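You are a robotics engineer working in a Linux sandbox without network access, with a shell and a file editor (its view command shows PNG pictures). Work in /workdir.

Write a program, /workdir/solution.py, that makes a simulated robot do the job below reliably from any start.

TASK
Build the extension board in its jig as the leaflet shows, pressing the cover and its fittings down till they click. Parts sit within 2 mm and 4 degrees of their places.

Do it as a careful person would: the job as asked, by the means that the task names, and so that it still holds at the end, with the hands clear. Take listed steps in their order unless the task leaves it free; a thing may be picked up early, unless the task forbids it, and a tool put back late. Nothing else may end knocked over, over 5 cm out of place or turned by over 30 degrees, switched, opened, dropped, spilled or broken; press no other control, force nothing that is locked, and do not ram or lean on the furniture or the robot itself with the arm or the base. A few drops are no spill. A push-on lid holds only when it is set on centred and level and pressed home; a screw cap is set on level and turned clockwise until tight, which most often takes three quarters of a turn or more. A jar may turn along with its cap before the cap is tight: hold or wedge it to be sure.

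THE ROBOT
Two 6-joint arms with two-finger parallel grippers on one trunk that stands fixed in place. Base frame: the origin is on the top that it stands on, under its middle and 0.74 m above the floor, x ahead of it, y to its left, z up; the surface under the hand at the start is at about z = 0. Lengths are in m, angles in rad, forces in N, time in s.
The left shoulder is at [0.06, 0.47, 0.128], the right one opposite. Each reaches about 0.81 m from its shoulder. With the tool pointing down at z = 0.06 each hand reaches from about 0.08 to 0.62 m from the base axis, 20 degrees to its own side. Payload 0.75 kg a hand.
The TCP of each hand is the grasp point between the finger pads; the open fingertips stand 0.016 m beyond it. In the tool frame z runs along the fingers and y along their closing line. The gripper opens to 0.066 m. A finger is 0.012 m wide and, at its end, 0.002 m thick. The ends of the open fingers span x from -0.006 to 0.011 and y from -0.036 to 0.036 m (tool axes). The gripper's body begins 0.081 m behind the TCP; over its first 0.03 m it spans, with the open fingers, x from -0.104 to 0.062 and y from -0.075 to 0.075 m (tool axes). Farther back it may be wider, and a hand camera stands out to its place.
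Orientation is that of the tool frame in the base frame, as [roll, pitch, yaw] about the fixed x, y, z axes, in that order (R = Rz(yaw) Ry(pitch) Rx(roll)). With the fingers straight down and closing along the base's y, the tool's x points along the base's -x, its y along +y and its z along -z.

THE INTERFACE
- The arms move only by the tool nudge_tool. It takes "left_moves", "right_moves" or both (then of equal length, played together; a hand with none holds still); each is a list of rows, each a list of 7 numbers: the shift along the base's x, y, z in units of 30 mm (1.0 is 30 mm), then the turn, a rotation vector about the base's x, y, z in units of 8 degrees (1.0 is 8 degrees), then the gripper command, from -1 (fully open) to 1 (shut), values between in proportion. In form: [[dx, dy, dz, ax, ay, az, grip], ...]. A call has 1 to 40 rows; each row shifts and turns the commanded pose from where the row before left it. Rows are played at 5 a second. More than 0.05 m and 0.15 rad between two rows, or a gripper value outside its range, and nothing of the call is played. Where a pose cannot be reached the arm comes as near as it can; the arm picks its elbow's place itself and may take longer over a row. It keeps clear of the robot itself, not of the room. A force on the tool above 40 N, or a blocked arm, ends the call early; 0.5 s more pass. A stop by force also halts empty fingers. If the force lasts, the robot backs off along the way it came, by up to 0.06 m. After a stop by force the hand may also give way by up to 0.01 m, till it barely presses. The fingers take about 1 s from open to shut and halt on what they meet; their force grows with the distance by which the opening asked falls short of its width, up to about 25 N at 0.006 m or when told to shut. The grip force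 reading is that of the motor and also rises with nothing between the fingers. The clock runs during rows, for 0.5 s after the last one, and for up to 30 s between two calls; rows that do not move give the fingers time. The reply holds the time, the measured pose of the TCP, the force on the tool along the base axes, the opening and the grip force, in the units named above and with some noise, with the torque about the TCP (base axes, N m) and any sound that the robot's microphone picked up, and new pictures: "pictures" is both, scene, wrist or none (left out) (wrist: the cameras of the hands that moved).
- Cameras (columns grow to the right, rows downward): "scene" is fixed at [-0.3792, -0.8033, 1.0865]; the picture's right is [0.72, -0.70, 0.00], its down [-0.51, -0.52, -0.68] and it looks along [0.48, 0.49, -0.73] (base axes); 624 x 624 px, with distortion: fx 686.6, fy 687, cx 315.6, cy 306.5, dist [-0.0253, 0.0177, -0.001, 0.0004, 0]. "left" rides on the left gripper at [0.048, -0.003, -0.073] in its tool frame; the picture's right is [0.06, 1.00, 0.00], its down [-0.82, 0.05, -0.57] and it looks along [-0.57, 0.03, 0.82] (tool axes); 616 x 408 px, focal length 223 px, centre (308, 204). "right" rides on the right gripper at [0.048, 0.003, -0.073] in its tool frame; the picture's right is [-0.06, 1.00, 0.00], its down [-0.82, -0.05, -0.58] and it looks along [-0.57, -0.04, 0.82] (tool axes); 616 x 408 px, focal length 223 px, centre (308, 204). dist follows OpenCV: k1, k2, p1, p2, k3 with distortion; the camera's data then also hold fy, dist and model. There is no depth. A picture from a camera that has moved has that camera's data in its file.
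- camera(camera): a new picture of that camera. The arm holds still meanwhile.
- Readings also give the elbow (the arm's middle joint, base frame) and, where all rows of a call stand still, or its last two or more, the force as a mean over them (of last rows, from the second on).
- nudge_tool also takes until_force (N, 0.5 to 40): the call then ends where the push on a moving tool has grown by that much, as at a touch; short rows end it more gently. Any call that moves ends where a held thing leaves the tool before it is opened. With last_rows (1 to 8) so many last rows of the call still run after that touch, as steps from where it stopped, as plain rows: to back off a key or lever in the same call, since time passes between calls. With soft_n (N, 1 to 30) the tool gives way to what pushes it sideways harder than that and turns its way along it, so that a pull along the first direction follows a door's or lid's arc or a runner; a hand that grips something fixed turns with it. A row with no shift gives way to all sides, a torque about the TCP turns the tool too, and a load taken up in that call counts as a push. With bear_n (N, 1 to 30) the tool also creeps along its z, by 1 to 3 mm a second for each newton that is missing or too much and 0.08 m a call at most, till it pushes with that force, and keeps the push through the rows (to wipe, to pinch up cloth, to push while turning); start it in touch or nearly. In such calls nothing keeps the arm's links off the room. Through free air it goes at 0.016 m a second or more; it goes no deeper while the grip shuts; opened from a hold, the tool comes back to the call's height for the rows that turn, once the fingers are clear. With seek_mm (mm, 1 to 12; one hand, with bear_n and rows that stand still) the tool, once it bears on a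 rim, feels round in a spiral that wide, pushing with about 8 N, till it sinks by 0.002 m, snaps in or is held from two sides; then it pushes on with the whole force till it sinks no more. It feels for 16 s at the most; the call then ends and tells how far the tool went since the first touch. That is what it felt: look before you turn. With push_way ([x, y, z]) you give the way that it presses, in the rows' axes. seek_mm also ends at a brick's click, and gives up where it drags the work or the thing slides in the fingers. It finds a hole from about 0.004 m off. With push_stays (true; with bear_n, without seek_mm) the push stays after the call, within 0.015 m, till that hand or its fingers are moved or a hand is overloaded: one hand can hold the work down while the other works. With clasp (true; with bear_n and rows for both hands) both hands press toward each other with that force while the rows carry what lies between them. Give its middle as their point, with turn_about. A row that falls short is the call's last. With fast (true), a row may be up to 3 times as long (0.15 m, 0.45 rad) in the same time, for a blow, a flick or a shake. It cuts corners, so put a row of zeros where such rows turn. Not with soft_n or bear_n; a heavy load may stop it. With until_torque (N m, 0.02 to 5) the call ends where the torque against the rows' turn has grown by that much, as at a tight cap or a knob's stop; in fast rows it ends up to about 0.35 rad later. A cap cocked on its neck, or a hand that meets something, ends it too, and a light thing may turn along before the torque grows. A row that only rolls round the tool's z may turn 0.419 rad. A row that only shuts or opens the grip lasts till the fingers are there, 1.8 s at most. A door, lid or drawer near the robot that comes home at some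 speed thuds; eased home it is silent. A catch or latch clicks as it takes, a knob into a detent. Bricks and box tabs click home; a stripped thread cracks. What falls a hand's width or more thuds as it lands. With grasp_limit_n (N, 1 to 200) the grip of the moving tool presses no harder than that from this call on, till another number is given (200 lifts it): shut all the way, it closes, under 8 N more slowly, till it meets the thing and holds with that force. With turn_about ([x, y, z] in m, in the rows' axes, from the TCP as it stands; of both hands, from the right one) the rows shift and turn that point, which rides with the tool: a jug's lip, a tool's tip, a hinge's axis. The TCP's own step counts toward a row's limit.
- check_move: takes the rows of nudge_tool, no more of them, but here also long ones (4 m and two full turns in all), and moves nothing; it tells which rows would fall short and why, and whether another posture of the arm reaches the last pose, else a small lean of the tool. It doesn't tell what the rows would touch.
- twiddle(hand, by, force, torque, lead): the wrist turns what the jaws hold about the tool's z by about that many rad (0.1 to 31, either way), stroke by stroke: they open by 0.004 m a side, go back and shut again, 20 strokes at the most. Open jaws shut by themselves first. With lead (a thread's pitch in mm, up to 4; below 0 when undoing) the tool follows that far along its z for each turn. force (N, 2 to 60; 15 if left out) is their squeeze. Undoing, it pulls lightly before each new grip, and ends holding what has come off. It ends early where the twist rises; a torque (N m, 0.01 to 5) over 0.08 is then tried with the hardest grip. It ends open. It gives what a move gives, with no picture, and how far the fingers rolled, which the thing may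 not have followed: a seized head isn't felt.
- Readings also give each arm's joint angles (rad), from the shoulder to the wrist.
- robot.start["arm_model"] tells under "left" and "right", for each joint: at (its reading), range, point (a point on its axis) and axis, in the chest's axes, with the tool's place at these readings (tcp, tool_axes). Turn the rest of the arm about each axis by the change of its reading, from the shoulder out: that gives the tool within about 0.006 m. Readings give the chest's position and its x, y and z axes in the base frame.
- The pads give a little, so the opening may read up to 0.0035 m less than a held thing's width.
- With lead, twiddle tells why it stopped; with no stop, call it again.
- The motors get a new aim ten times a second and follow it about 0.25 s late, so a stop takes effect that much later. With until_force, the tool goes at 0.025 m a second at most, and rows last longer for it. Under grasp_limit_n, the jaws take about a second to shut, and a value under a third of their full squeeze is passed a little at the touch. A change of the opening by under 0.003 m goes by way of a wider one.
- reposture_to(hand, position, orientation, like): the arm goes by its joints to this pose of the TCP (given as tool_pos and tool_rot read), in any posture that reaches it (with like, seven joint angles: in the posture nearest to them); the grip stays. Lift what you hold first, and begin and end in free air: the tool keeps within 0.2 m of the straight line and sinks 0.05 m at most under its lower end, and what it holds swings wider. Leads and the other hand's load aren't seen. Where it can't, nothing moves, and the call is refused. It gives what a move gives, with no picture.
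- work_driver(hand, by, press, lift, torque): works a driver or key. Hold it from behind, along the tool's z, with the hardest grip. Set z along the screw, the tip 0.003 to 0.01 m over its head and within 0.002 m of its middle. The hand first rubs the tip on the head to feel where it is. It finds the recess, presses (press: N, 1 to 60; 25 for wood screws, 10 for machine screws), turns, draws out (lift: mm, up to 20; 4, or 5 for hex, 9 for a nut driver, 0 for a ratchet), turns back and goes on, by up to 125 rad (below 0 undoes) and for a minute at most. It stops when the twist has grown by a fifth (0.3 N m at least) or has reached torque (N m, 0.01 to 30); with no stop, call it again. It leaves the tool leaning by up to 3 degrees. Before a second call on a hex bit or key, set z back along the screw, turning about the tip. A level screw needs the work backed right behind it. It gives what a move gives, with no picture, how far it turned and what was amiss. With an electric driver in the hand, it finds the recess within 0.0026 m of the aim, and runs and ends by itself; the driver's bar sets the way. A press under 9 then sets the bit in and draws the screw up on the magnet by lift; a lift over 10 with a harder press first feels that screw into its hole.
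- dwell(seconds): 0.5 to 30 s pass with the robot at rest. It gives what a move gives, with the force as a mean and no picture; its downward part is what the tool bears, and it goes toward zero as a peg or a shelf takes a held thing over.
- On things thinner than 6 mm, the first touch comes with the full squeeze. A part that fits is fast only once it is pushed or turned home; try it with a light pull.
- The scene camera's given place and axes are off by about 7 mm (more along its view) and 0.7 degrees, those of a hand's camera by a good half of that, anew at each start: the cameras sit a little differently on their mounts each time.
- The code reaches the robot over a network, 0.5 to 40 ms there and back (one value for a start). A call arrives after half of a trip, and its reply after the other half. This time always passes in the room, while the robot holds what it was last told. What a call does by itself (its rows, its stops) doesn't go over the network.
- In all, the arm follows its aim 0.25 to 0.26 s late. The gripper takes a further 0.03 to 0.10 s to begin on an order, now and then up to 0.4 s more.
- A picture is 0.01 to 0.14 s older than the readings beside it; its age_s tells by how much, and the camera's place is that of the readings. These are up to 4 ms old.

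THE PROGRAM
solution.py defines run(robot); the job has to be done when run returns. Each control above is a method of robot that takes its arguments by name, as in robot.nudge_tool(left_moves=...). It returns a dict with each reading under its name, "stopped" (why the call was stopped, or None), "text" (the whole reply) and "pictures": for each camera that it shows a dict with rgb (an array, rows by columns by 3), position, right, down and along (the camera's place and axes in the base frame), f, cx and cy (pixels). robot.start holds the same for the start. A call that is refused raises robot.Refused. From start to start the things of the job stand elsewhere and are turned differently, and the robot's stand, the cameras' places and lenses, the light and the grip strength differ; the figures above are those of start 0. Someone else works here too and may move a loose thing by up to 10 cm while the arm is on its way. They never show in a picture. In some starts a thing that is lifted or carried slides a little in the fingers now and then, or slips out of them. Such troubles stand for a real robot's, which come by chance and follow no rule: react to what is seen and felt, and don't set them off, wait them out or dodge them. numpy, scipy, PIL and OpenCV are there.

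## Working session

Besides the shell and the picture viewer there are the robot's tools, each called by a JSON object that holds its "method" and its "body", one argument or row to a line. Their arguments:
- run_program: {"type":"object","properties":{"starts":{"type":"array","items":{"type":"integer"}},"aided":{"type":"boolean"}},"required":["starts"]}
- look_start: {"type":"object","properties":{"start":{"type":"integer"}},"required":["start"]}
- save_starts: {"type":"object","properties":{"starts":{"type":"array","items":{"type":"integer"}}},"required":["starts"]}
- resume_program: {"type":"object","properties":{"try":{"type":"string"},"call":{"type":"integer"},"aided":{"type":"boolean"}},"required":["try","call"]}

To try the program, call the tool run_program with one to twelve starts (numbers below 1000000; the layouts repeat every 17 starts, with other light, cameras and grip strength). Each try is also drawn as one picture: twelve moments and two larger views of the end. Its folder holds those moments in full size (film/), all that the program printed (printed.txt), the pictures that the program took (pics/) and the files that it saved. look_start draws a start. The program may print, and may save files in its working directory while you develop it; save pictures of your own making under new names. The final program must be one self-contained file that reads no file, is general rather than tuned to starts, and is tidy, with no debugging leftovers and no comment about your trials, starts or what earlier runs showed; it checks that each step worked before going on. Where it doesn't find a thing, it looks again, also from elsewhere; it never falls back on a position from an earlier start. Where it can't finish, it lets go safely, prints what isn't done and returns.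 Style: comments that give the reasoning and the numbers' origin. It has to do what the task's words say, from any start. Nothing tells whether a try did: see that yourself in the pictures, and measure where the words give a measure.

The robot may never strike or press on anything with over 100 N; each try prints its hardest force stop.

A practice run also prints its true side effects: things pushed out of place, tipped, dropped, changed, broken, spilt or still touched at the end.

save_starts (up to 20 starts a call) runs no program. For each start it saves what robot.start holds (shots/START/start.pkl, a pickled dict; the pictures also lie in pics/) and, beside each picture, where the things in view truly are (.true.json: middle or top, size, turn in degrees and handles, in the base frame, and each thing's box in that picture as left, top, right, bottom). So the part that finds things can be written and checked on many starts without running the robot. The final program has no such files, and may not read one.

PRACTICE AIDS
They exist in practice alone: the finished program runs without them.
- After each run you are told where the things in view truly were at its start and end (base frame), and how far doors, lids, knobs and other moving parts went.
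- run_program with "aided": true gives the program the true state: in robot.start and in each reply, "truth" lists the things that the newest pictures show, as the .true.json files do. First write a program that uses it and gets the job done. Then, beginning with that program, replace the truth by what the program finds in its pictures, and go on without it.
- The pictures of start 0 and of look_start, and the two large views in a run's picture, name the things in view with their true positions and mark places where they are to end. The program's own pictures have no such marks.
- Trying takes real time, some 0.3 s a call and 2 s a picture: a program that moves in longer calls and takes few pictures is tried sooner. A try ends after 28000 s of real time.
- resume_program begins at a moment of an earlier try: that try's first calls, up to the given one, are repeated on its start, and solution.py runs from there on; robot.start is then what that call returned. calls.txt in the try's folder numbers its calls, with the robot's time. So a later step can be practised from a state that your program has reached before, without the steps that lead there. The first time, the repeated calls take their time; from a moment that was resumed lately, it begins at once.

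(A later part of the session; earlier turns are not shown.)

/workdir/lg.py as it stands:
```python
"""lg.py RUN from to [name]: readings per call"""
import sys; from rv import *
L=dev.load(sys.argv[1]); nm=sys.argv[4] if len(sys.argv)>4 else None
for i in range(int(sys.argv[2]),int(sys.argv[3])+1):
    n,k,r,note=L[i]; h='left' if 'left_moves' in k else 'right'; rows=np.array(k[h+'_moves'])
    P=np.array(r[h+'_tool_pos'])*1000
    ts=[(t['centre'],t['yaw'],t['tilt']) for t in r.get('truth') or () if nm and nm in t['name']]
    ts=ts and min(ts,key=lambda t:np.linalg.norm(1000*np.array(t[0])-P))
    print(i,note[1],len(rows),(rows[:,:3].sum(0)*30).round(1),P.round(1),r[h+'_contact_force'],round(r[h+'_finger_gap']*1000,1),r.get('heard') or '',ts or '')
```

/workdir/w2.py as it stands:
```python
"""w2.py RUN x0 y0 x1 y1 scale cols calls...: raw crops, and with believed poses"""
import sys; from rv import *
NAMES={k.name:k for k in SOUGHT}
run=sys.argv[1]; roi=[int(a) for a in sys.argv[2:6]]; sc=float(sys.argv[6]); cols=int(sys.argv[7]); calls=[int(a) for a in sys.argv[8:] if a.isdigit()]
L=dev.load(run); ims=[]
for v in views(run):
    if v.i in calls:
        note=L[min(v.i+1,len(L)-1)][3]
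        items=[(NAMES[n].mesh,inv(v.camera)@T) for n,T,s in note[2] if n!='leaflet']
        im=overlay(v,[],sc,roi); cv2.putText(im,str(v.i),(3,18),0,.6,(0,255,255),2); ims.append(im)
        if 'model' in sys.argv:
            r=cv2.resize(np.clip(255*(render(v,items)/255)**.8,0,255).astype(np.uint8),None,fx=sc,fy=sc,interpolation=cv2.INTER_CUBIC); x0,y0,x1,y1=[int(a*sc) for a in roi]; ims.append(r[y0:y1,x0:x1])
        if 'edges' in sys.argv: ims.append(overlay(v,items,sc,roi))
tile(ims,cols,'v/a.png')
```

```bash
cd /workdir && export OMP_NUM_THREADS=1 && f() { awk -v a=$2 -v b=$3 '$1>=a && $1<=b' runs/$1/trace.txt | grep -v "reject\|reg \|board\|pilot" | cut -c1-150; echo; }; f 041_start160 59 68 | grep -v "fit [^g]"; f 041_start123 44 54 | grep -v "fit [^r]"; python lg.py 041_start160 61 68 green; python lg.py 041_start123 46 54 "red c"; python w2.py 041_start160 158 0 458 408 1.5 2 61 62 68 edges
```

```text
61 seat red strip 0.58 0.60 541 [0.2 0.7 0.6] [0.1 0.0 -0.1 0.1 0.2 -0.1] [0.0 0.4 -0.0 2.2 0.3 -0.2]
61 truth [-2.6 -1.2 0.3 0.1 0.0 0.0]
61 == green strip 145.80
61 plan green strip right 0.33 24 [336.0 -507.0 0.0] [4.0 0.0 -30.0 -0.0 -0.0 -180.0] [202.6 -2.8 14.2]
62 fit green strip 0 0.57 0.36 557 24.75 [337.7 -507.9 0.0]
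62 plan green strip right -0.67 24 [335.7 -507.2 0.0] [4.0 0.0 -30.0 -0.0 -0.0 -180.0] [202.6 -2.8 14.2]
63 fit green strip 0 0.45 0.24 608 30.71 [330.5 -506.5 0.0]
63 plan green strip right -0.67 24 [330.5 -506.8 0.0] [4.0 0.0 -30.0 -0.0 -0.0 -180.0] [202.6 -2.8 14.2]
64 home [0.5 0.4 -0.6] 0.06
67 grasp 7.00 [-0.0 -1.1 0.4 0.4 -0.3 0.2] [4.5 -3.2 0.5 -0.3 1.0 0.0]
68 hand 0.30 0.35 435 [0.9 -0.1 0.1 0.1 -0.2 0.1] [-0.1 -0.2 1.4 0.2 -3.8 -0.1] 7.00
68 truth [6.3 -1.7 0.7 0.2 1.0 0.5]

46 seat shell 0.55 0.57 1662 [0.3 0.5 0.5] [-0.2 0.2 -0.1 0.4 -0.0 0.1] [-0.2 0.3 -0.2 0.5 -0.0 0.1]
46 truth [-5.3 -1.5 -0.5 0.1 0.0 0.3]
46 == red strip 159.00
46 plan red strip right 0.22 24 [173.9 -333.7 0.0] [50.0 0.0 -30.0 -0.0 -0.0 -180.0] [289.2 -103.9 14.4]
48 fit red strip 0 0.60 0.60 309 6.24 [173.3 -334.6 0.0]
48 plan red strip right -0.78 24 [173.7 -333.6 0.0] [50.0 0.0 -30.0 -0.0 -0.0 -180.0] [289.7 -104.0 13.3]
49 fit red strip 0 0.62 0.54 364 9.62 [173.7 -333.4 0.0]
49 plan red strip right -0.78 24 [173.3 -333.9 0.0] [50.0 0.0 -30.0 -0.0 -0.0 -180.0] [289.7 -104.0 13.3]
50 home [-0.9 0.1 -0.4] 0.28
53 grasp 6.80 [-0.1 -0.5 2.1 0.2 0.2 0.3] [-5.3 -1.1 0.5 -0.4 0.0 0.0]
54 hand 0.30 0.43 368 [0.3 -0.0 0.1 -0.0 -0.0 0.3] [0.3 -0.3 8.9 -0.0 -6.4 0.0] 6.80
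54 EV slid
54 truth [-5.1 -1.6 9.9 -0.4 5.0 6.0]

61 verify 19 [ 30.1 -56.1   5.9] [210.   -0.2  84.8] [5.7, 13.7, -0.5] 65.8  ([0.336, -0.508, 0.012], 171.0, 0)
62 hover 34 [ 128.6 -511.2   -9.8] [ 340.2 -509.5   88.8] [6.9, -0.2, 0.3] 24.2  ([0.336, -0.508, 0.012], 171.0, 0)
63 close 7 [ -0.9   0.3 -46.6] [ 339.3 -510.1   45.6] [0.0, -0.5, 3.0] 24.2  ([0.336, -0.508, 0.012], 171.0, 0)
64 descend 8 [-4.7  3.2 -4.1] [ 334.3 -509.5   42.1] [1.9, -2.0, 3.3] 24.2  ([0.336, -0.508, 0.012], 171.0, 0)
65 descend 7 [-0.  0. -8.] [ 334.3 -509.1   34.2] [1.4, -1.2, 3.2] 24.2  ([0.336, -0.508, 0.012], 171.0, 0)
66 descend 5 [ 0.   0.  -5.4] [ 334.8 -509.2   29.4] [1.3, -1.6, 4.1] 24.2  ([0.336, -0.508, 0.012], 171.0, 0)
67 descend 3 [0. 0. 0.] [ 334.7 -509.9   28.6] [0.8, -1.1, 3.9] 7.0  ([0.335, -0.51, 0.012], 170.0, 1)
68 lift 6 [ 5.9 -1.8 43. ] [ 334.  -509.8   62.6] [-1.1, -0.2, -6.1] 7.0  ([0.335, -0.509, 0.046], 170.0, 1)
46 verify 21 [-19.7  -1.  -11.9] [288.2 -67.   68. ] [0.5, -2.5, 2.7] 66.0  ([0.168, -0.335, 0.012], -130.0, 0)
47 hover 34 [ -1.2 552.1 126.3] [287.3 480.9 200.6] [5.2, -1.4, 1.8] 66.0  ([0.168, -0.335, 0.012], -130.0, 0)
48 hover 12 [ -75.3  188.5 -115.8] [ 209.8 -302.9   89.2] [0.5, -0.1, 3.7] 24.0  ([0.168, -0.335, 0.012], -130.0, 0)
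49 close 7 [ -1.6   0.3 -43. ] [ 208.2 -300.9   45.2] [-0.5, 0.9, 3.7] 24.0  ([0.168, -0.335, 0.012], -130.0, 0)
50 descend 8 [-0.5 -0.7 -4. ] [ 209.2 -303.3   41.8] [2.0, 0.5, 2.1] 24.0  ([0.168, -0.335, 0.012], -130.0, 0)
51 descend 7 [-0. -0. -8.] [ 208.3 -303.1   34.1] [1.7, -0.3, 3.6] 24.0  ([0.168, -0.335, 0.012], -130.0, 0)
52 descend 5 [ 0.   0.  -5.4] [ 208.7 -302.6   27.8] [-0.4, 0.4, 3.5] 24.0  ([0.168, -0.335, 0.012], -130.0, 0)
53 descend 3 [0. 0. 0.] [ 208.3 -303.1   26.8] [0.3, 0.6, 2.5] 6.8  ([0.168, -0.335, 0.012], -130.0, 0)
54 lift 6 [ 4.1  4.  40.1] [ 208.7 -304.7   61.2] [-0.5, -0.8, -7.3] 6.8  ([0.168, -0.337, 0.042], -130.0, 5)
```

View /workdir/v/a.png

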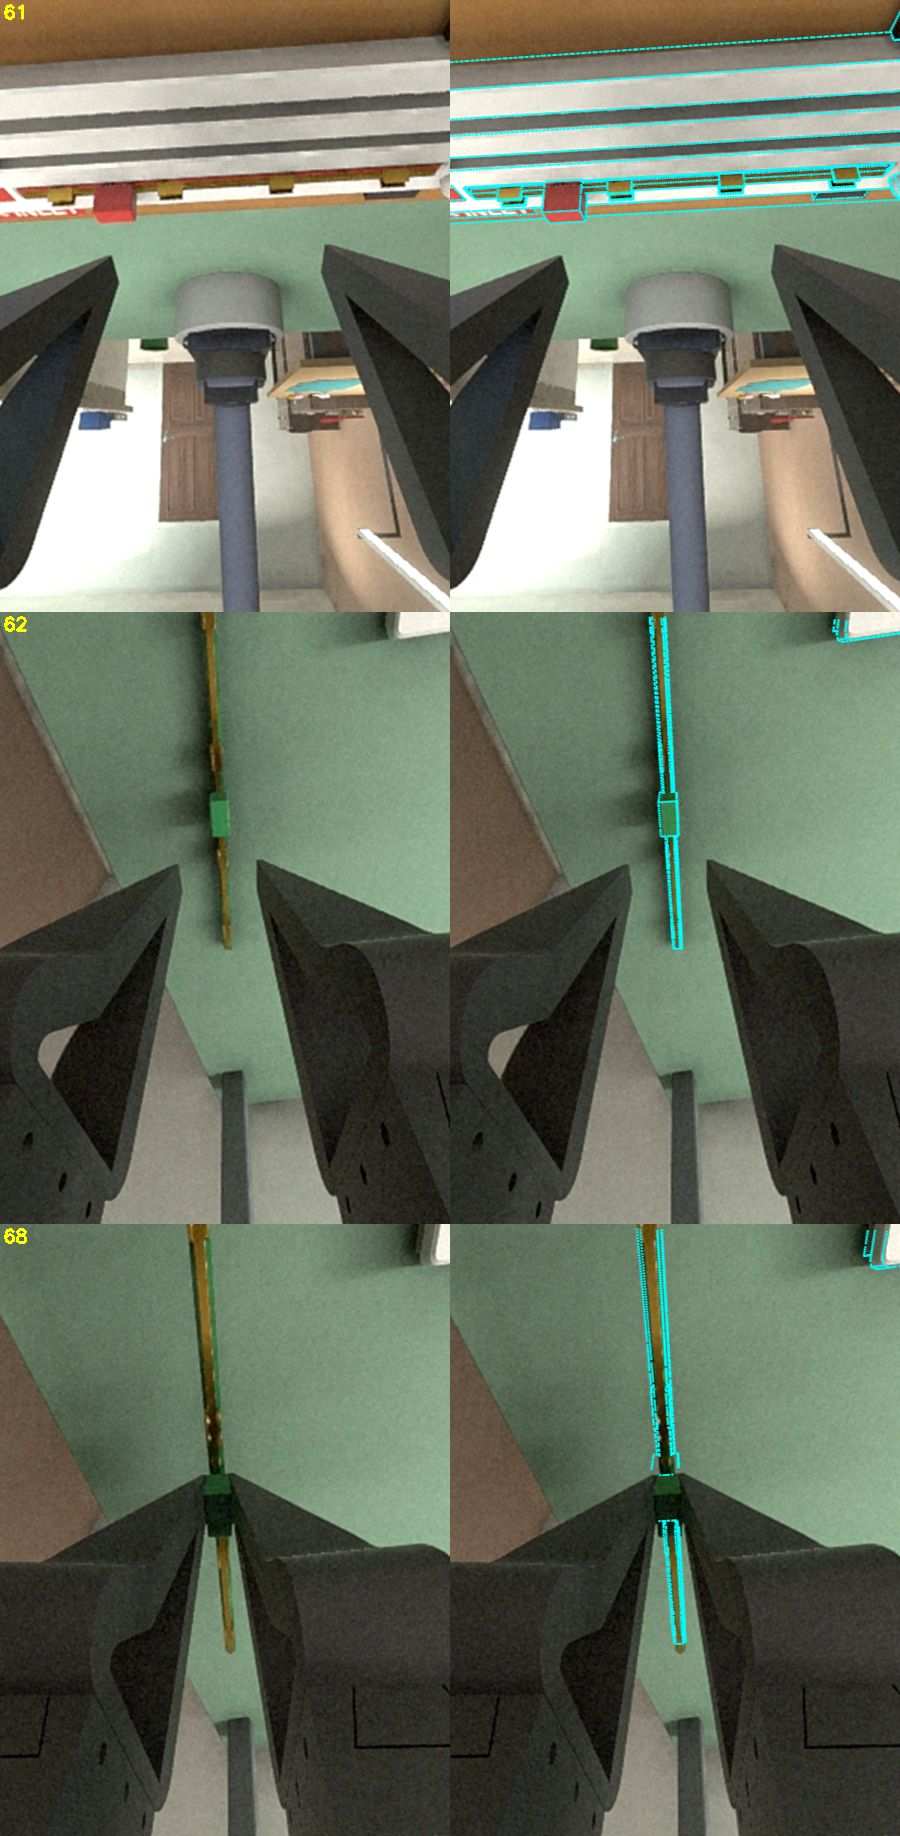

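```bash
cd /workdir && ls && wc -l src/*.py && cat src/j_lookout.py
```

```text
__pycache__
b1.py
b2.py
b3.py
b4.py
build.py
bundle.py
c1.py
closeset.pkl
cm2.pkl
cm3.pkl
crop.py
cs.py
d1.py
d2.py
d3.py
d4.py
d5.py
data.py
dev.py
e1.py
e28.py
e29.py
e30.py
e31.py
e32.py
e33.py
e34.py
e35.py
e36.py
e40.py
e41.py
e42.py
ed.py
ev.sh
f1.py
f2.py
fin.py
g1.py
g2.py
g3.py
g4.py
inject.off
inject.some
j1.py
j2.py
j3.py
k1.py
k2.py
k3.py
k4.py
kin0.py
l1.py
lay.py
lg.py
m1.py
m2.py
m3.py
mkset.py
mont.py
o0
o1
old
p1.py
pics
pm.py
q1.py
q2.py
q3.py
q4.py
r_gl.py
r_small.py
r_strip.py
refine.py
restcases.pkl
rp.py
rr0.pkl
rr1.pkl
rs.py
rs0.pkl
rs1.pkl
runs
rv.py
rw.py
s1.py
sg.py
sg2.py
shots
side.py
sideset.pkl
sl.py
solution.py
src
st1.py
start0
sw.pkl
t1.py
t2.py
t3.py
tb.py
tb2.py
tb3.py
tl.py
v
vis.py
w1.py
w2.py
x1.py
x10.py
x11.py
x12.py
x13.py
x2.py
x3.py
x4.py
x5.py
x5r.py
x6.py
x6r.py
x7.py
x8.py
x9.py
y1.py
y2.py
y3.py
z1.py
z10.py
z11.py
z12.py
z13.py
z14.py
z15.py
z16.py
z17.py
z18.py
z19.py
z2.py
z20.py
z21.py
z22.py
z23.py
z24.py
z25.py
z26.py
z27.py
z28.py
z29.py
z3.py
z30.py
z31.py
z32.py
z33.py
z34.py
z4.py
z5.py
z6.py
z7.py
z8.py
z9.py
    85 src/a_geom.py
    85 src/b_mesh.py
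   194 src/c_models.py
   257 src/d_vision.py
    38 src/e_kinematics.py
   229 src/f_arm.py
    72 src/g_calibration.py
   312 src/h_room.py
   211 src/i_search.py
   355 src/j_lookout.py
   509 src/k_job.py
  2347 total
from i_search import *
#<
LOG = []  #dev
# ---------------------------------------------------------------------------------------------
# Keeping track: every picture confirms, moves, adds or removes things, and adds to the calibration.
# ---------------------------------------------------------------------------------------------

def about_grip(rest, angle):
    """The change of a thing's pose that turns it on the spot, about its middle or a strip's tab."""
    pivot = carry(rest.T, rest.kind.grip_at)
    return inv(rest.T) @ pose(pivot, rot(Z * angle)) @ pose(-pivot) @ rest.T


def turned_like(kind, T, model):
    """Of the poses that cannot be told from T, the one nearest to `model`."""
    yaw, step = yaw_of(inv(T) @ model), 2 * np.pi / kind.turns
    return T @ flat(0, 0, 0, yaw if kind.turns == ROUND else step * round(yaw / step))


Find = collections.namedtuple("Find", "merit rest fit lead askew")


def best_of(finds):
    """A plain face matches anything of its colour, so the finds with more edges are preferred."""
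    most = max(find.fit.count for find in finds)
    return max(finds, key=lambda find: find.merit - find.fit.quality * (1 - np.sqrt(find.fit.count / most)))


class Lookout:
    def __init__(self, arms, room):
        self.arms, self.room, self.calibration = arms, room, Calibration(arms)
        self.jig = self.board = None  # the jig, and the frame in which the parts have their places
        self.play = np.eye(4)         # between the two: the shell lies loosely between the stops
        self.tied = False             # whether both arms know the jig well enough to fit it unsought
        self.fallen = set()           # the kinds of which one may lie any way up
        self.gone = {}                # for a kind, the pose at which one was lost sight of

    def calibrate(self, view, fit, landmark):
        self.calibration.add(view, fit, landmark)
        if self.jig:
            self.set_board(self.calibration.jig, self.calibration.jig @ self.play)
        for thing in self.room.things:
            if thing.sighting:
                self.put_down(thing)
        for arm in self.arms:
            arm.carry_along()

    def set_board(self, jig, board):
        self.jig.T, self.board = jig, board
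        for thing in self.room.built():
            thing.T = board @ thing.seat

    def grounded(self, rest, T, camera):
        """The pose of a thing that lies square, slid along the line of sight onto what is under it."""
        kind, place = rest.kind, rest.place(T)
        sight = carry(T, np.r_[kind.grip_at[:2], min(kind.top, 20)]) - camera[:3, 3]
        place[:3] += sight * (self.room.height(place[None], kind)[0] - place[2]) / sight[2]
        return flat(*place) @ rest.T

    def put_down(self, thing):
        """Sets a thing's pose from its sighting, by the present calibration."""
        (arm, q, seen), kind = thing.sighting, thing.kind
        camera = arm.tool_at(q) @ arm.mount
        T = camera @ seen
        if thing.doubt is None:
            T = self.grounded(thing.rest, T, camera)
        elif kind.radius < 50:
            # A small thing shows its distance poorly, but with nothing near, its lowest corner is on the table.
            sight = (T - camera)[:3, 3]
            lying = pose(-sight * carry(T, kind.mesh.corners)[:, 2].min() / sight[2]) @ T
            if not self.touches(kind, T) and not self.touches(kind, lying):
                T = lying
        thing.T = T

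    def forget(self, thing):
        self.room.things.remove(thing)
        self.gone[thing.kind] = thing.T

    def unseat(self, thing):
        """A part is not at its place after all, but probably lies tilted close by."""
        thing.seat, thing.lead, thing.distance = None, 0, 300
        thing.doubt = reframe(thing.T, spread(2, min(np.degrees(4 / thing.kind.radius), 8)))
        self.fallen.add(thing.kind)

    def see_fingers(self, arm):
        view, seen = arm.view(fingers=True), inv(arm.mount)
        fit = fit_body(view, finger_body(arm.gap), seen, 2 * self.calibration.doubt(view, seen, "fingers"))
        if fit.quality > 0.45:
            self.calibrate(view, fit, "fingers")

    def rests(self, kind):
        return rests_of(kind) if kind in self.fallen else rests_of(kind)[:1]

    def touches(self, kind, T):
        """Whether a part at this pose comes within 3 mm of anything but the table and its own like."""
        return (self.room.obstacles(self.room.loose(kind)).gaps(carry(T, load_points(kind)))[1:] < 3).any()

    def askew(self, rest, T):
        """Whether a thing may lie tilted at this pose: by its shape, or fallen against another."""
        return not rest.square or (rest.kind in self.fallen or not rest.upright) and self.touches(rest.kind, T)

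    def fit_near(self, search, rest, T, askew):
        """Fits the edges of a thing that the search has placed at T, right to within 3 px."""
        view, kind = search.view, rest.kind
        seen, height = inv(view.camera) @ T, (T @ inv(rest.T))[2, 3]
        give = (5, 8) if askew else (0.5, 0.5) if height > 1 else (0.2, 0.2)  # in height and in tilt
        turn = 1 if kind.turns == ROUND and not rest.sideways else 20
        # Only large things show their distance better than the calibration knows it.
        doubt = (self.calibration.doubt(view, seen) * (2 if kind.gauge or kind is LEAFLET else 0.3)
                 + reframe(inv(rest.T), spread((30, 30, give[0]), (give[1], give[1], turn))))
        points = carry(inv(rest.T), rest.probes)
        points = points[view.shows(view.project(carry(seen, points))) | (np.arange(PROBES) % 20 == 0)]
        J = np.transpose([(view.project(carry(seen @ from_twist(step), points))
                           - view.project(carry(seen, points))).ravel() / 1e-4 for step in 1e-4 * np.eye(6)])
        slack = max(3, 1.5 * view.f / np.linalg.norm(seen[:3, 3]))
        doubt = np.linalg.inv(np.linalg.inv(doubt) + J.T @ J / len(points) / slack ** 2)
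        starts = [T]
        if askew:
            # It may lean on something, and then lies higher and nearer along the line of sight.
            middle, lying = carry(T, points.mean(0)), T
            for _ in range(3):
                sight = middle - view.camera[:3, 3]
                rise = carry(lying, points.mean(0))[2] - middle[2]
                lying = self.room.dropped(kind, pose(sight * rise / sight[2]) @ T)
            starts.append(lying)
        return max((fit_body(view, kind.body, inv(view.camera) @ start, doubt, search.scene) for start in starts),
                   key=lambda fit: fit.quality)

    def fit_again(self, search, thing):
        """One picture says little about a tilted thing along its line of sight; earlier ones fill in."""
        view = search.view
        seen = inv(view.camera) @ thing.T
        doubt = 2 * reframe(inv(thing.T), thing.doubt) + self.calibration.doubt(view, seen)
        return fit_body(view, thing.kind.body, seen, doubt, search.scene)

    def appraise(self, search, rest, score, T, known=None):
        """Fits a thing at those turns that leave its outline alike. Returns the best, if it convinces.

        If it is a `known` thing, what earlier pictures have told of its turn and its tilt counts too.
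        """
        kind, askew, lead = rest.kind, self.askew(rest, T), 0
        count = (4 if kind is SOCKET and not rest.sideways
                 else 2 if rest.upright and kind.turns == 1 and kind is not LEAFLET else 1)
        turns = [T @ about_grip(rest, 2 * np.pi * k / count) for k in range(count)]
        if rest.upright:
            turns = [self.grounded(rest, turn, search.view.camera) for turn in turns]
            turns = [turn for turn in turns if 1 < turn[2, 3] < 8] or turns  # sunk in a rack, if one is
        if known:
            turns.sort(key=lambda turn: apart(turn, known.T)[1])
            lead = known.lead * (apart(turns[0], known.T) < [20, 15 * DEG]).all()
        fits = [self.fit_near(search, rest, turn, askew) for turn in turns]
        if known and known.doubt is not None and askew:
            fits[0] = max((self.fit_again(search, known), 0.05), (fits[0], 0), key=lambda e: e[0].quality + e[1])[0]
        merits = [fit.quality * np.sqrt(fit.count) for fit in fits] + [0]
        merits[0] += lead
        fit, lead = fits[np.argmax(merits[:-1])], np.diff(sorted(merits))[-1]
        # The limits lie between the values of true things and of what they can be mistaken for.
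        least, total = {JIG: 0.35, FUSE: 0.45, BLOCK: 0.4}.get(kind, 0.3), 0.8
        if kind in STRIPS.values():  # thin, and its brass glints; only the tab tells which one it is
            least, total = 0.12, 0.62 if kind is STRIPS["black"] else 0.45
            tab = search.view.project(carry(fit.T, kind.grip_at + [[x, 0, z] for x in (-4, 0, 4) for z in (0, 4, 8)]))
            match = likeness(search.view.sample(tab[None])[0], kind.mesh.colours[-1], search.view.ceiling, 0.14, 0.3, 2)
            if np.sort(match * search.view.shows(tab))[4:].mean() < 0.35:  # its sides mirror what is round it
                least = np.inf
        if known:  # it has passed them before
            least, total = 0.7 * least, total - 0.1
        good = fit.quality > least and score + fit.quality > total and (kind is not JIG or lead > 1)
        LOG.append(['fit' if good else 'reject', kind.name, rests_of(kind).index(rest), score, fit.quality, fit.count, lead, T[:3, 3]])  #dev
        # Most things stand upright, so another rest has to match clearly better.
        return Find(score + fit.quality + 0.05 * rest.upright, rest, fit, lead, askew) if good else None

    def adopt(self, search, thing, find):
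        view, kind, fit = search.view, thing.kind, find.fit
        seen = fit.T if find.rest.sideways else turned_like(kind, fit.T, inv(view.camera) @ thing.T)
        thing.rest, thing.lead = find.rest, find.lead
        thing.doubt = reframe(view.camera @ fit.T, fit.doubt) if find.askew else None
        thing.distance, thing.merit = np.linalg.norm(seen[:3, 3]), max(thing.merit, find.merit)
        thing.confirmed = view, find.merit
        search.explain([(kind.mesh, seen)])
        if kind is JIG:
            self.calibrate(view, fit, "jig")
            return
        thing.sighting = view.arm, view.q, seen
        self.put_down(thing)
        if kind.gauge and not find.askew and thing.T[2, 3] < 1 and fit.quality > 0.45 and fit.count > 40:
            self.calibrate(view, fit, "table")

    def check(self, search, thing, closely):
        """Looks for a known thing near its place. It is forgotten if that place is plainly empty."""
        view, rest, kind = search.view, thing.rest, thing.kind
        place, seen = rest.place(thing.T)[None], inv(view.camera) @ thing.T
        in_sight, clear = search.pixels(rest, place)[1][0, :PROBES].mean(), command(view.camera, place, rest.radius)[0]
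        if in_sight > 0.2 and clear > 0:
            error = np.sqrt(np.trace(self.calibration.doubt(view, seen, "jig")[:3, :3])) if self.jig else 20
            within, finds = min(6 + 1.5 * error + thing.distance / 80 + 6 * (thing.doubt is not None), 40), []
            score, share, T = search.locate(rest, min(0.8 * in_sight, 0.6), thing.T, within)
            shift = np.linalg.norm((rest.place(T) - place[0])[:2]) if score > 0.15 else np.inf
            there = shift < 2.5 * within
            if there:
                found = inv(view.camera) @ T
                if shift < 5 and score > 0.4:
                    seen = found
                if share > 0.3 and (closely or shift > 8 or score < 0.4 or kind.radius > 100
                                    or np.linalg.norm(found[:3, 3]) < 0.85 * thing.distance):
                    finds.append(self.appraise(search, rest, score, T, thing))
                    there = score > 0.5
                if share > 0.3 and shift > 8:  # with its ends out of sight, its old place gets a head start
                    old_score, _, T = search.locate(rest, 0, thing.T, 2)
                    finds.append(old_score > 0.4 and self.appraise(search, rest, old_score + 0.1, T, thing))
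            if kind.grips and kind.radius > 80 and (closely or score < 0.5):
                # A long part that has been moved along itself still half matches at its old place.
                other_score, share, T = search.locate(rest, 0.35)
                if other_score > max(score + 0.1, 0.4) and share > 0.3:
                    finds.append(self.appraise(search, rest, other_score, T))
            # From afar, its way up may have been mistaken. A round part topples even if only shifted.
            if closely and (kind in self.fallen or kind.turns == ROUND):
                for other in rests_of(kind):
                    score, share, T = search.locate(other, 0.6, flat(*place[0]) @ other.T, within, any_turn=True)
                    if score > 0.25:
                        finds.append(self.appraise(search, other, score, T))
            if not there and not any(finds):  # the edges may show what the colours do not
                finds.append(self.appraise(search, rest, 0.25, thing.T, thing))
            if any(finds):
                return self.adopt(search, thing, best_of([find for find in finds if find]))
            if not there and in_sight > 0.7 and clear > 0.7 and kind is not JIG:
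                probes = carry(seen @ inv(rest.T), rest.probes)
                if (view.cast(search.scene, view.project(probes))[1] > probes[:, 2] - 12).mean() > 0.8:
                    LOG.append(['lost', kind.name, score, share, thing.T[:3, 3]])  #dev
                    return self.forget(thing)
        search.explain([(kind.mesh, seen)])

    def discover(self, search, kind):
        """Looks for a thing that is not known yet, and tells whether one was found."""
        least_share, finds = 0.3 if kind is LEAFLET else 0.5 if kind.radius > 100 else 0.75, []
        for rest in self.rests(kind):
            tried = []
            for _ in range(3 if rest.upright else 2):
                score, share, T = search.locate(rest, least_share, tried=tried)
                if score < 0.25:
                    break
                tried.append(T)
                find = share >= least_share and self.appraise(search, rest, score, T)
                # One more than there should be is either one that has been moved, or the truer find.
                if find and (sum(thing.kind is kind for thing in self.room.things) < COUNTS[kind] or any(
                        np.linalg.norm((thing.T - T)[:2, 3]) < 130 or thing.merit < find.merit
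                        for thing in self.room.loose(kind))):
                    finds.append(find)
                    break
        if not finds:
            return False
        find = best_of(finds)
        thing = Thing(find.rest, search.view.camera @ find.fit.T)
        # Two parts cannot fill the same space: the one that matches this picture better is kept.
        for other in [other for other in self.room.things if other.seat is None and overlap(thing, other)]:
            if other.confirmed[0] is search.view and other.confirmed[1] >= find.merit:
                return False
            LOG.append(['lost to overlap', other.kind.name, other.T[:3, 3]])  #dev
            self.forget(other)
        LOG.append(['new', kind.name, rests_of(kind).index(find.rest), find.merit, thing.T[:3, 3]])  #dev
        self.room.things.append(thing)
        if kind is JIG:
            self.jig, self.calibration.state[-3:] = thing, (*thing.T[:2, 3], yaw_of(thing.T))
        self.adopt(search, thing, find)
        return True

    def register(self, view):
        """Fits the jig with all that is built into it, then the board alone. These poses, unlike the
        calibration's, hold to a few tenths of a millimetre near where the hand is now."""
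        built, seen = self.room.built(), inv(view.camera) @ self.calibration.jig
        board = [(thing.kind.mesh, thing.seat) for thing in built]
        fit = fit_body(view, JIG.body + [(mesh, self.play @ seat) for mesh, seat in board], seen,
                       2 * self.calibration.doubt(view, seen, "jig"), self.scene(view, built + [self.jig]))
        trace('reg', fit.quality, fit.count, tw(inv(seen) @ fit.T))  #dev
        if fit.quality < 0.3 or fit.count < 40:
            return False
        self.calibrate(view, fit, "jig")
        self.set_board(view.camera @ fit.T, view.camera @ fit.T @ self.play)
        if board:
            alone = fit_body(view, board, fit.T @ self.play, spread((0.6, 0.6, 0.3), (0.2, 0.1, 0.25)),
                             self.scene(view, built))
            play = inv(fit.T) @ alone.T
            trace('board', alone.quality, alone.count, tw(play))  #dev
            if alone.quality > 0.3 and alone.count > 100:
                self.play = flat(*np.clip(play[:2, 3], -1.5, 1.5), 0, yaw_of(play))
                self.set_board(self.jig.T, view.camera @ alone.T)
        return True

    def scene(self, view, without):
        return [(thing.kind.mesh, inv(view.camera) @ thing.T) for thing in self.room.things if thing not in without]

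    def see_in_hand(self, arm, pushed=False):
        """Measures the held part's pose in the tool, and tells how well the picture matches it.

        The camera cannot tell a part that hangs lower from one shifted toward it. But its weight only
        lets a part sink and pivot between the pads; it is shifted only when it has been `pushed`.
        """
        view, thing = arm.view(), arm.held[0]
        kind, tips = thing.kind, inv(arm.mount @ arm.anchor) @ pose(FINGERTIP)
        up = arm.tool[2, :3]
        grip = tips @ pose(turn=rot(Y * np.arctan2(-up[0], -up[2])))  # y between the pads, z downward
        if arm.gap < 20:  # between close fingers, a part's top lies in their shadow
            view.toplight = 0.1
        pivot = 5 if pushed or kind.radius > 80 else 1
        held, slid = (fit_body(view, kind.body, arm.anchor, reframe(grip, doubt), self.scene(view, [thing]))
                      for doubt in (spread((0.4, 0.3, 0.2), (0.2, 0.3, 0.6)),
                                    spread((2 if pushed else 0.3, 0.3, 3), (0.3, pivot, 0.7))))
        trace('hand', held.quality, slid.quality, held.count, tw(inv(arm.anchor @ grip) @ held.T @ grip), tw(inv(arm.anchor @ grip) @ slid.T @ grip), arm.gap)  #dev
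        if slid.quality > max(held.quality + 0.1, 0.3):
            trace('EV slid')  #dev
            arm.anchor, held = slid.T, slid
        arm.held = thing, arm.mount @ (held.T if held.quality > 0.25 else arm.anchor)
        arm.carry_along()
        trace('truth', truth_of(thing, arm.reply))  #dev
        return held.quality

    def in_place(self, view, thing):
        """Whether a picture shows a part at its seat or on its catch, and not better somewhere beside."""
        self.register(view)
        kind, seen, others = thing.kind, inv(view.camera) @ thing.T, self.scene(view, [thing])
        # A part that has caught on a rim has one end up by its depth.
        tilt = min(np.degrees(kind.depth / kind.radius), 12)
        there, beside = (fit_body(view, kind.body, seen, doubt, others) for doubt in (
            spread((0.5, 0.5, 0.7), (0.4, min(tilt / 12, 0.4), 0.4)), spread((3, 1.5, 4), (4, tilt / 2, tilt / 3))))
        off = np.abs(carry(inv(seen) @ beside.T, kind.mesh.corners) - kind.mesh.corners).max(0)
        trace('seat', kind.name, there.quality, beside.quality, there.count, off, tw(inv(seen) @ there.T), tw(inv(seen) @ beside.T))  #dev
        trace('truth', truth_of(thing, view.arm.reply))  #dev
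        best = beside if (off < [3, 3, kind.proud + 1.5 if kind.clicks else 3]).all() else there
        least = max(beside.quality - 0.05, 0.3)
        if kind in STRIPS.values():
            # It can wedge leaning in its channel, which puts the top of its tab 3 mm aside.
            if abs(carry(inv(seen) @ beside.T, kind.grip_at + 8 * Z)[1]) > 1.8:
                return False
            # With one end perched beyond the channel's, much of it still matches at its seat.
            perches = [pose((5 * end, 0, RECESS / 2), rot(-Y * end * RECESS / 2 / kind.radius)) for end in (-1, 1)]
            least = max(beside.quality - 0.05, *(
                fit_body(view, kind.body, seen @ perch, spread((2.5, 1, 0.7), (3, 0.4, 0.4)), others).quality + 0.04
                for perch in perches), 0.25)
        return best.count > 20 and best.quality > least

    def observe(self, view, target=None):
        search, kinds = Search(view, self.room), SOUGHT
        if self.tied:
            if command(view.camera, self.jig.T[None, :3, 3], JIG.radius) > 0:
                self.register(view)
            search.explain([(thing.kind.mesh, inv(view.camera) @ thing.T) for thing in [self.jig] + self.room.built()])
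            kinds = [kind for kind in SOUGHT if kind is not JIG]
        for kind in kinds:
            for thing in sorted(self.room.loose(kind), key=lambda thing: thing is target):
                self.check(search, thing, thing is target)
            for _ in range(COUNTS[kind] - sum(thing.kind is kind for thing in self.room.built())):
                if kind in (JIG, LEAFLET) and self.room.loose(kind) or not self.discover(search, kind):
                    break
        for entry in LOG: trace(*entry)  #dev
        LOG.clear()  #dev
        return search
```

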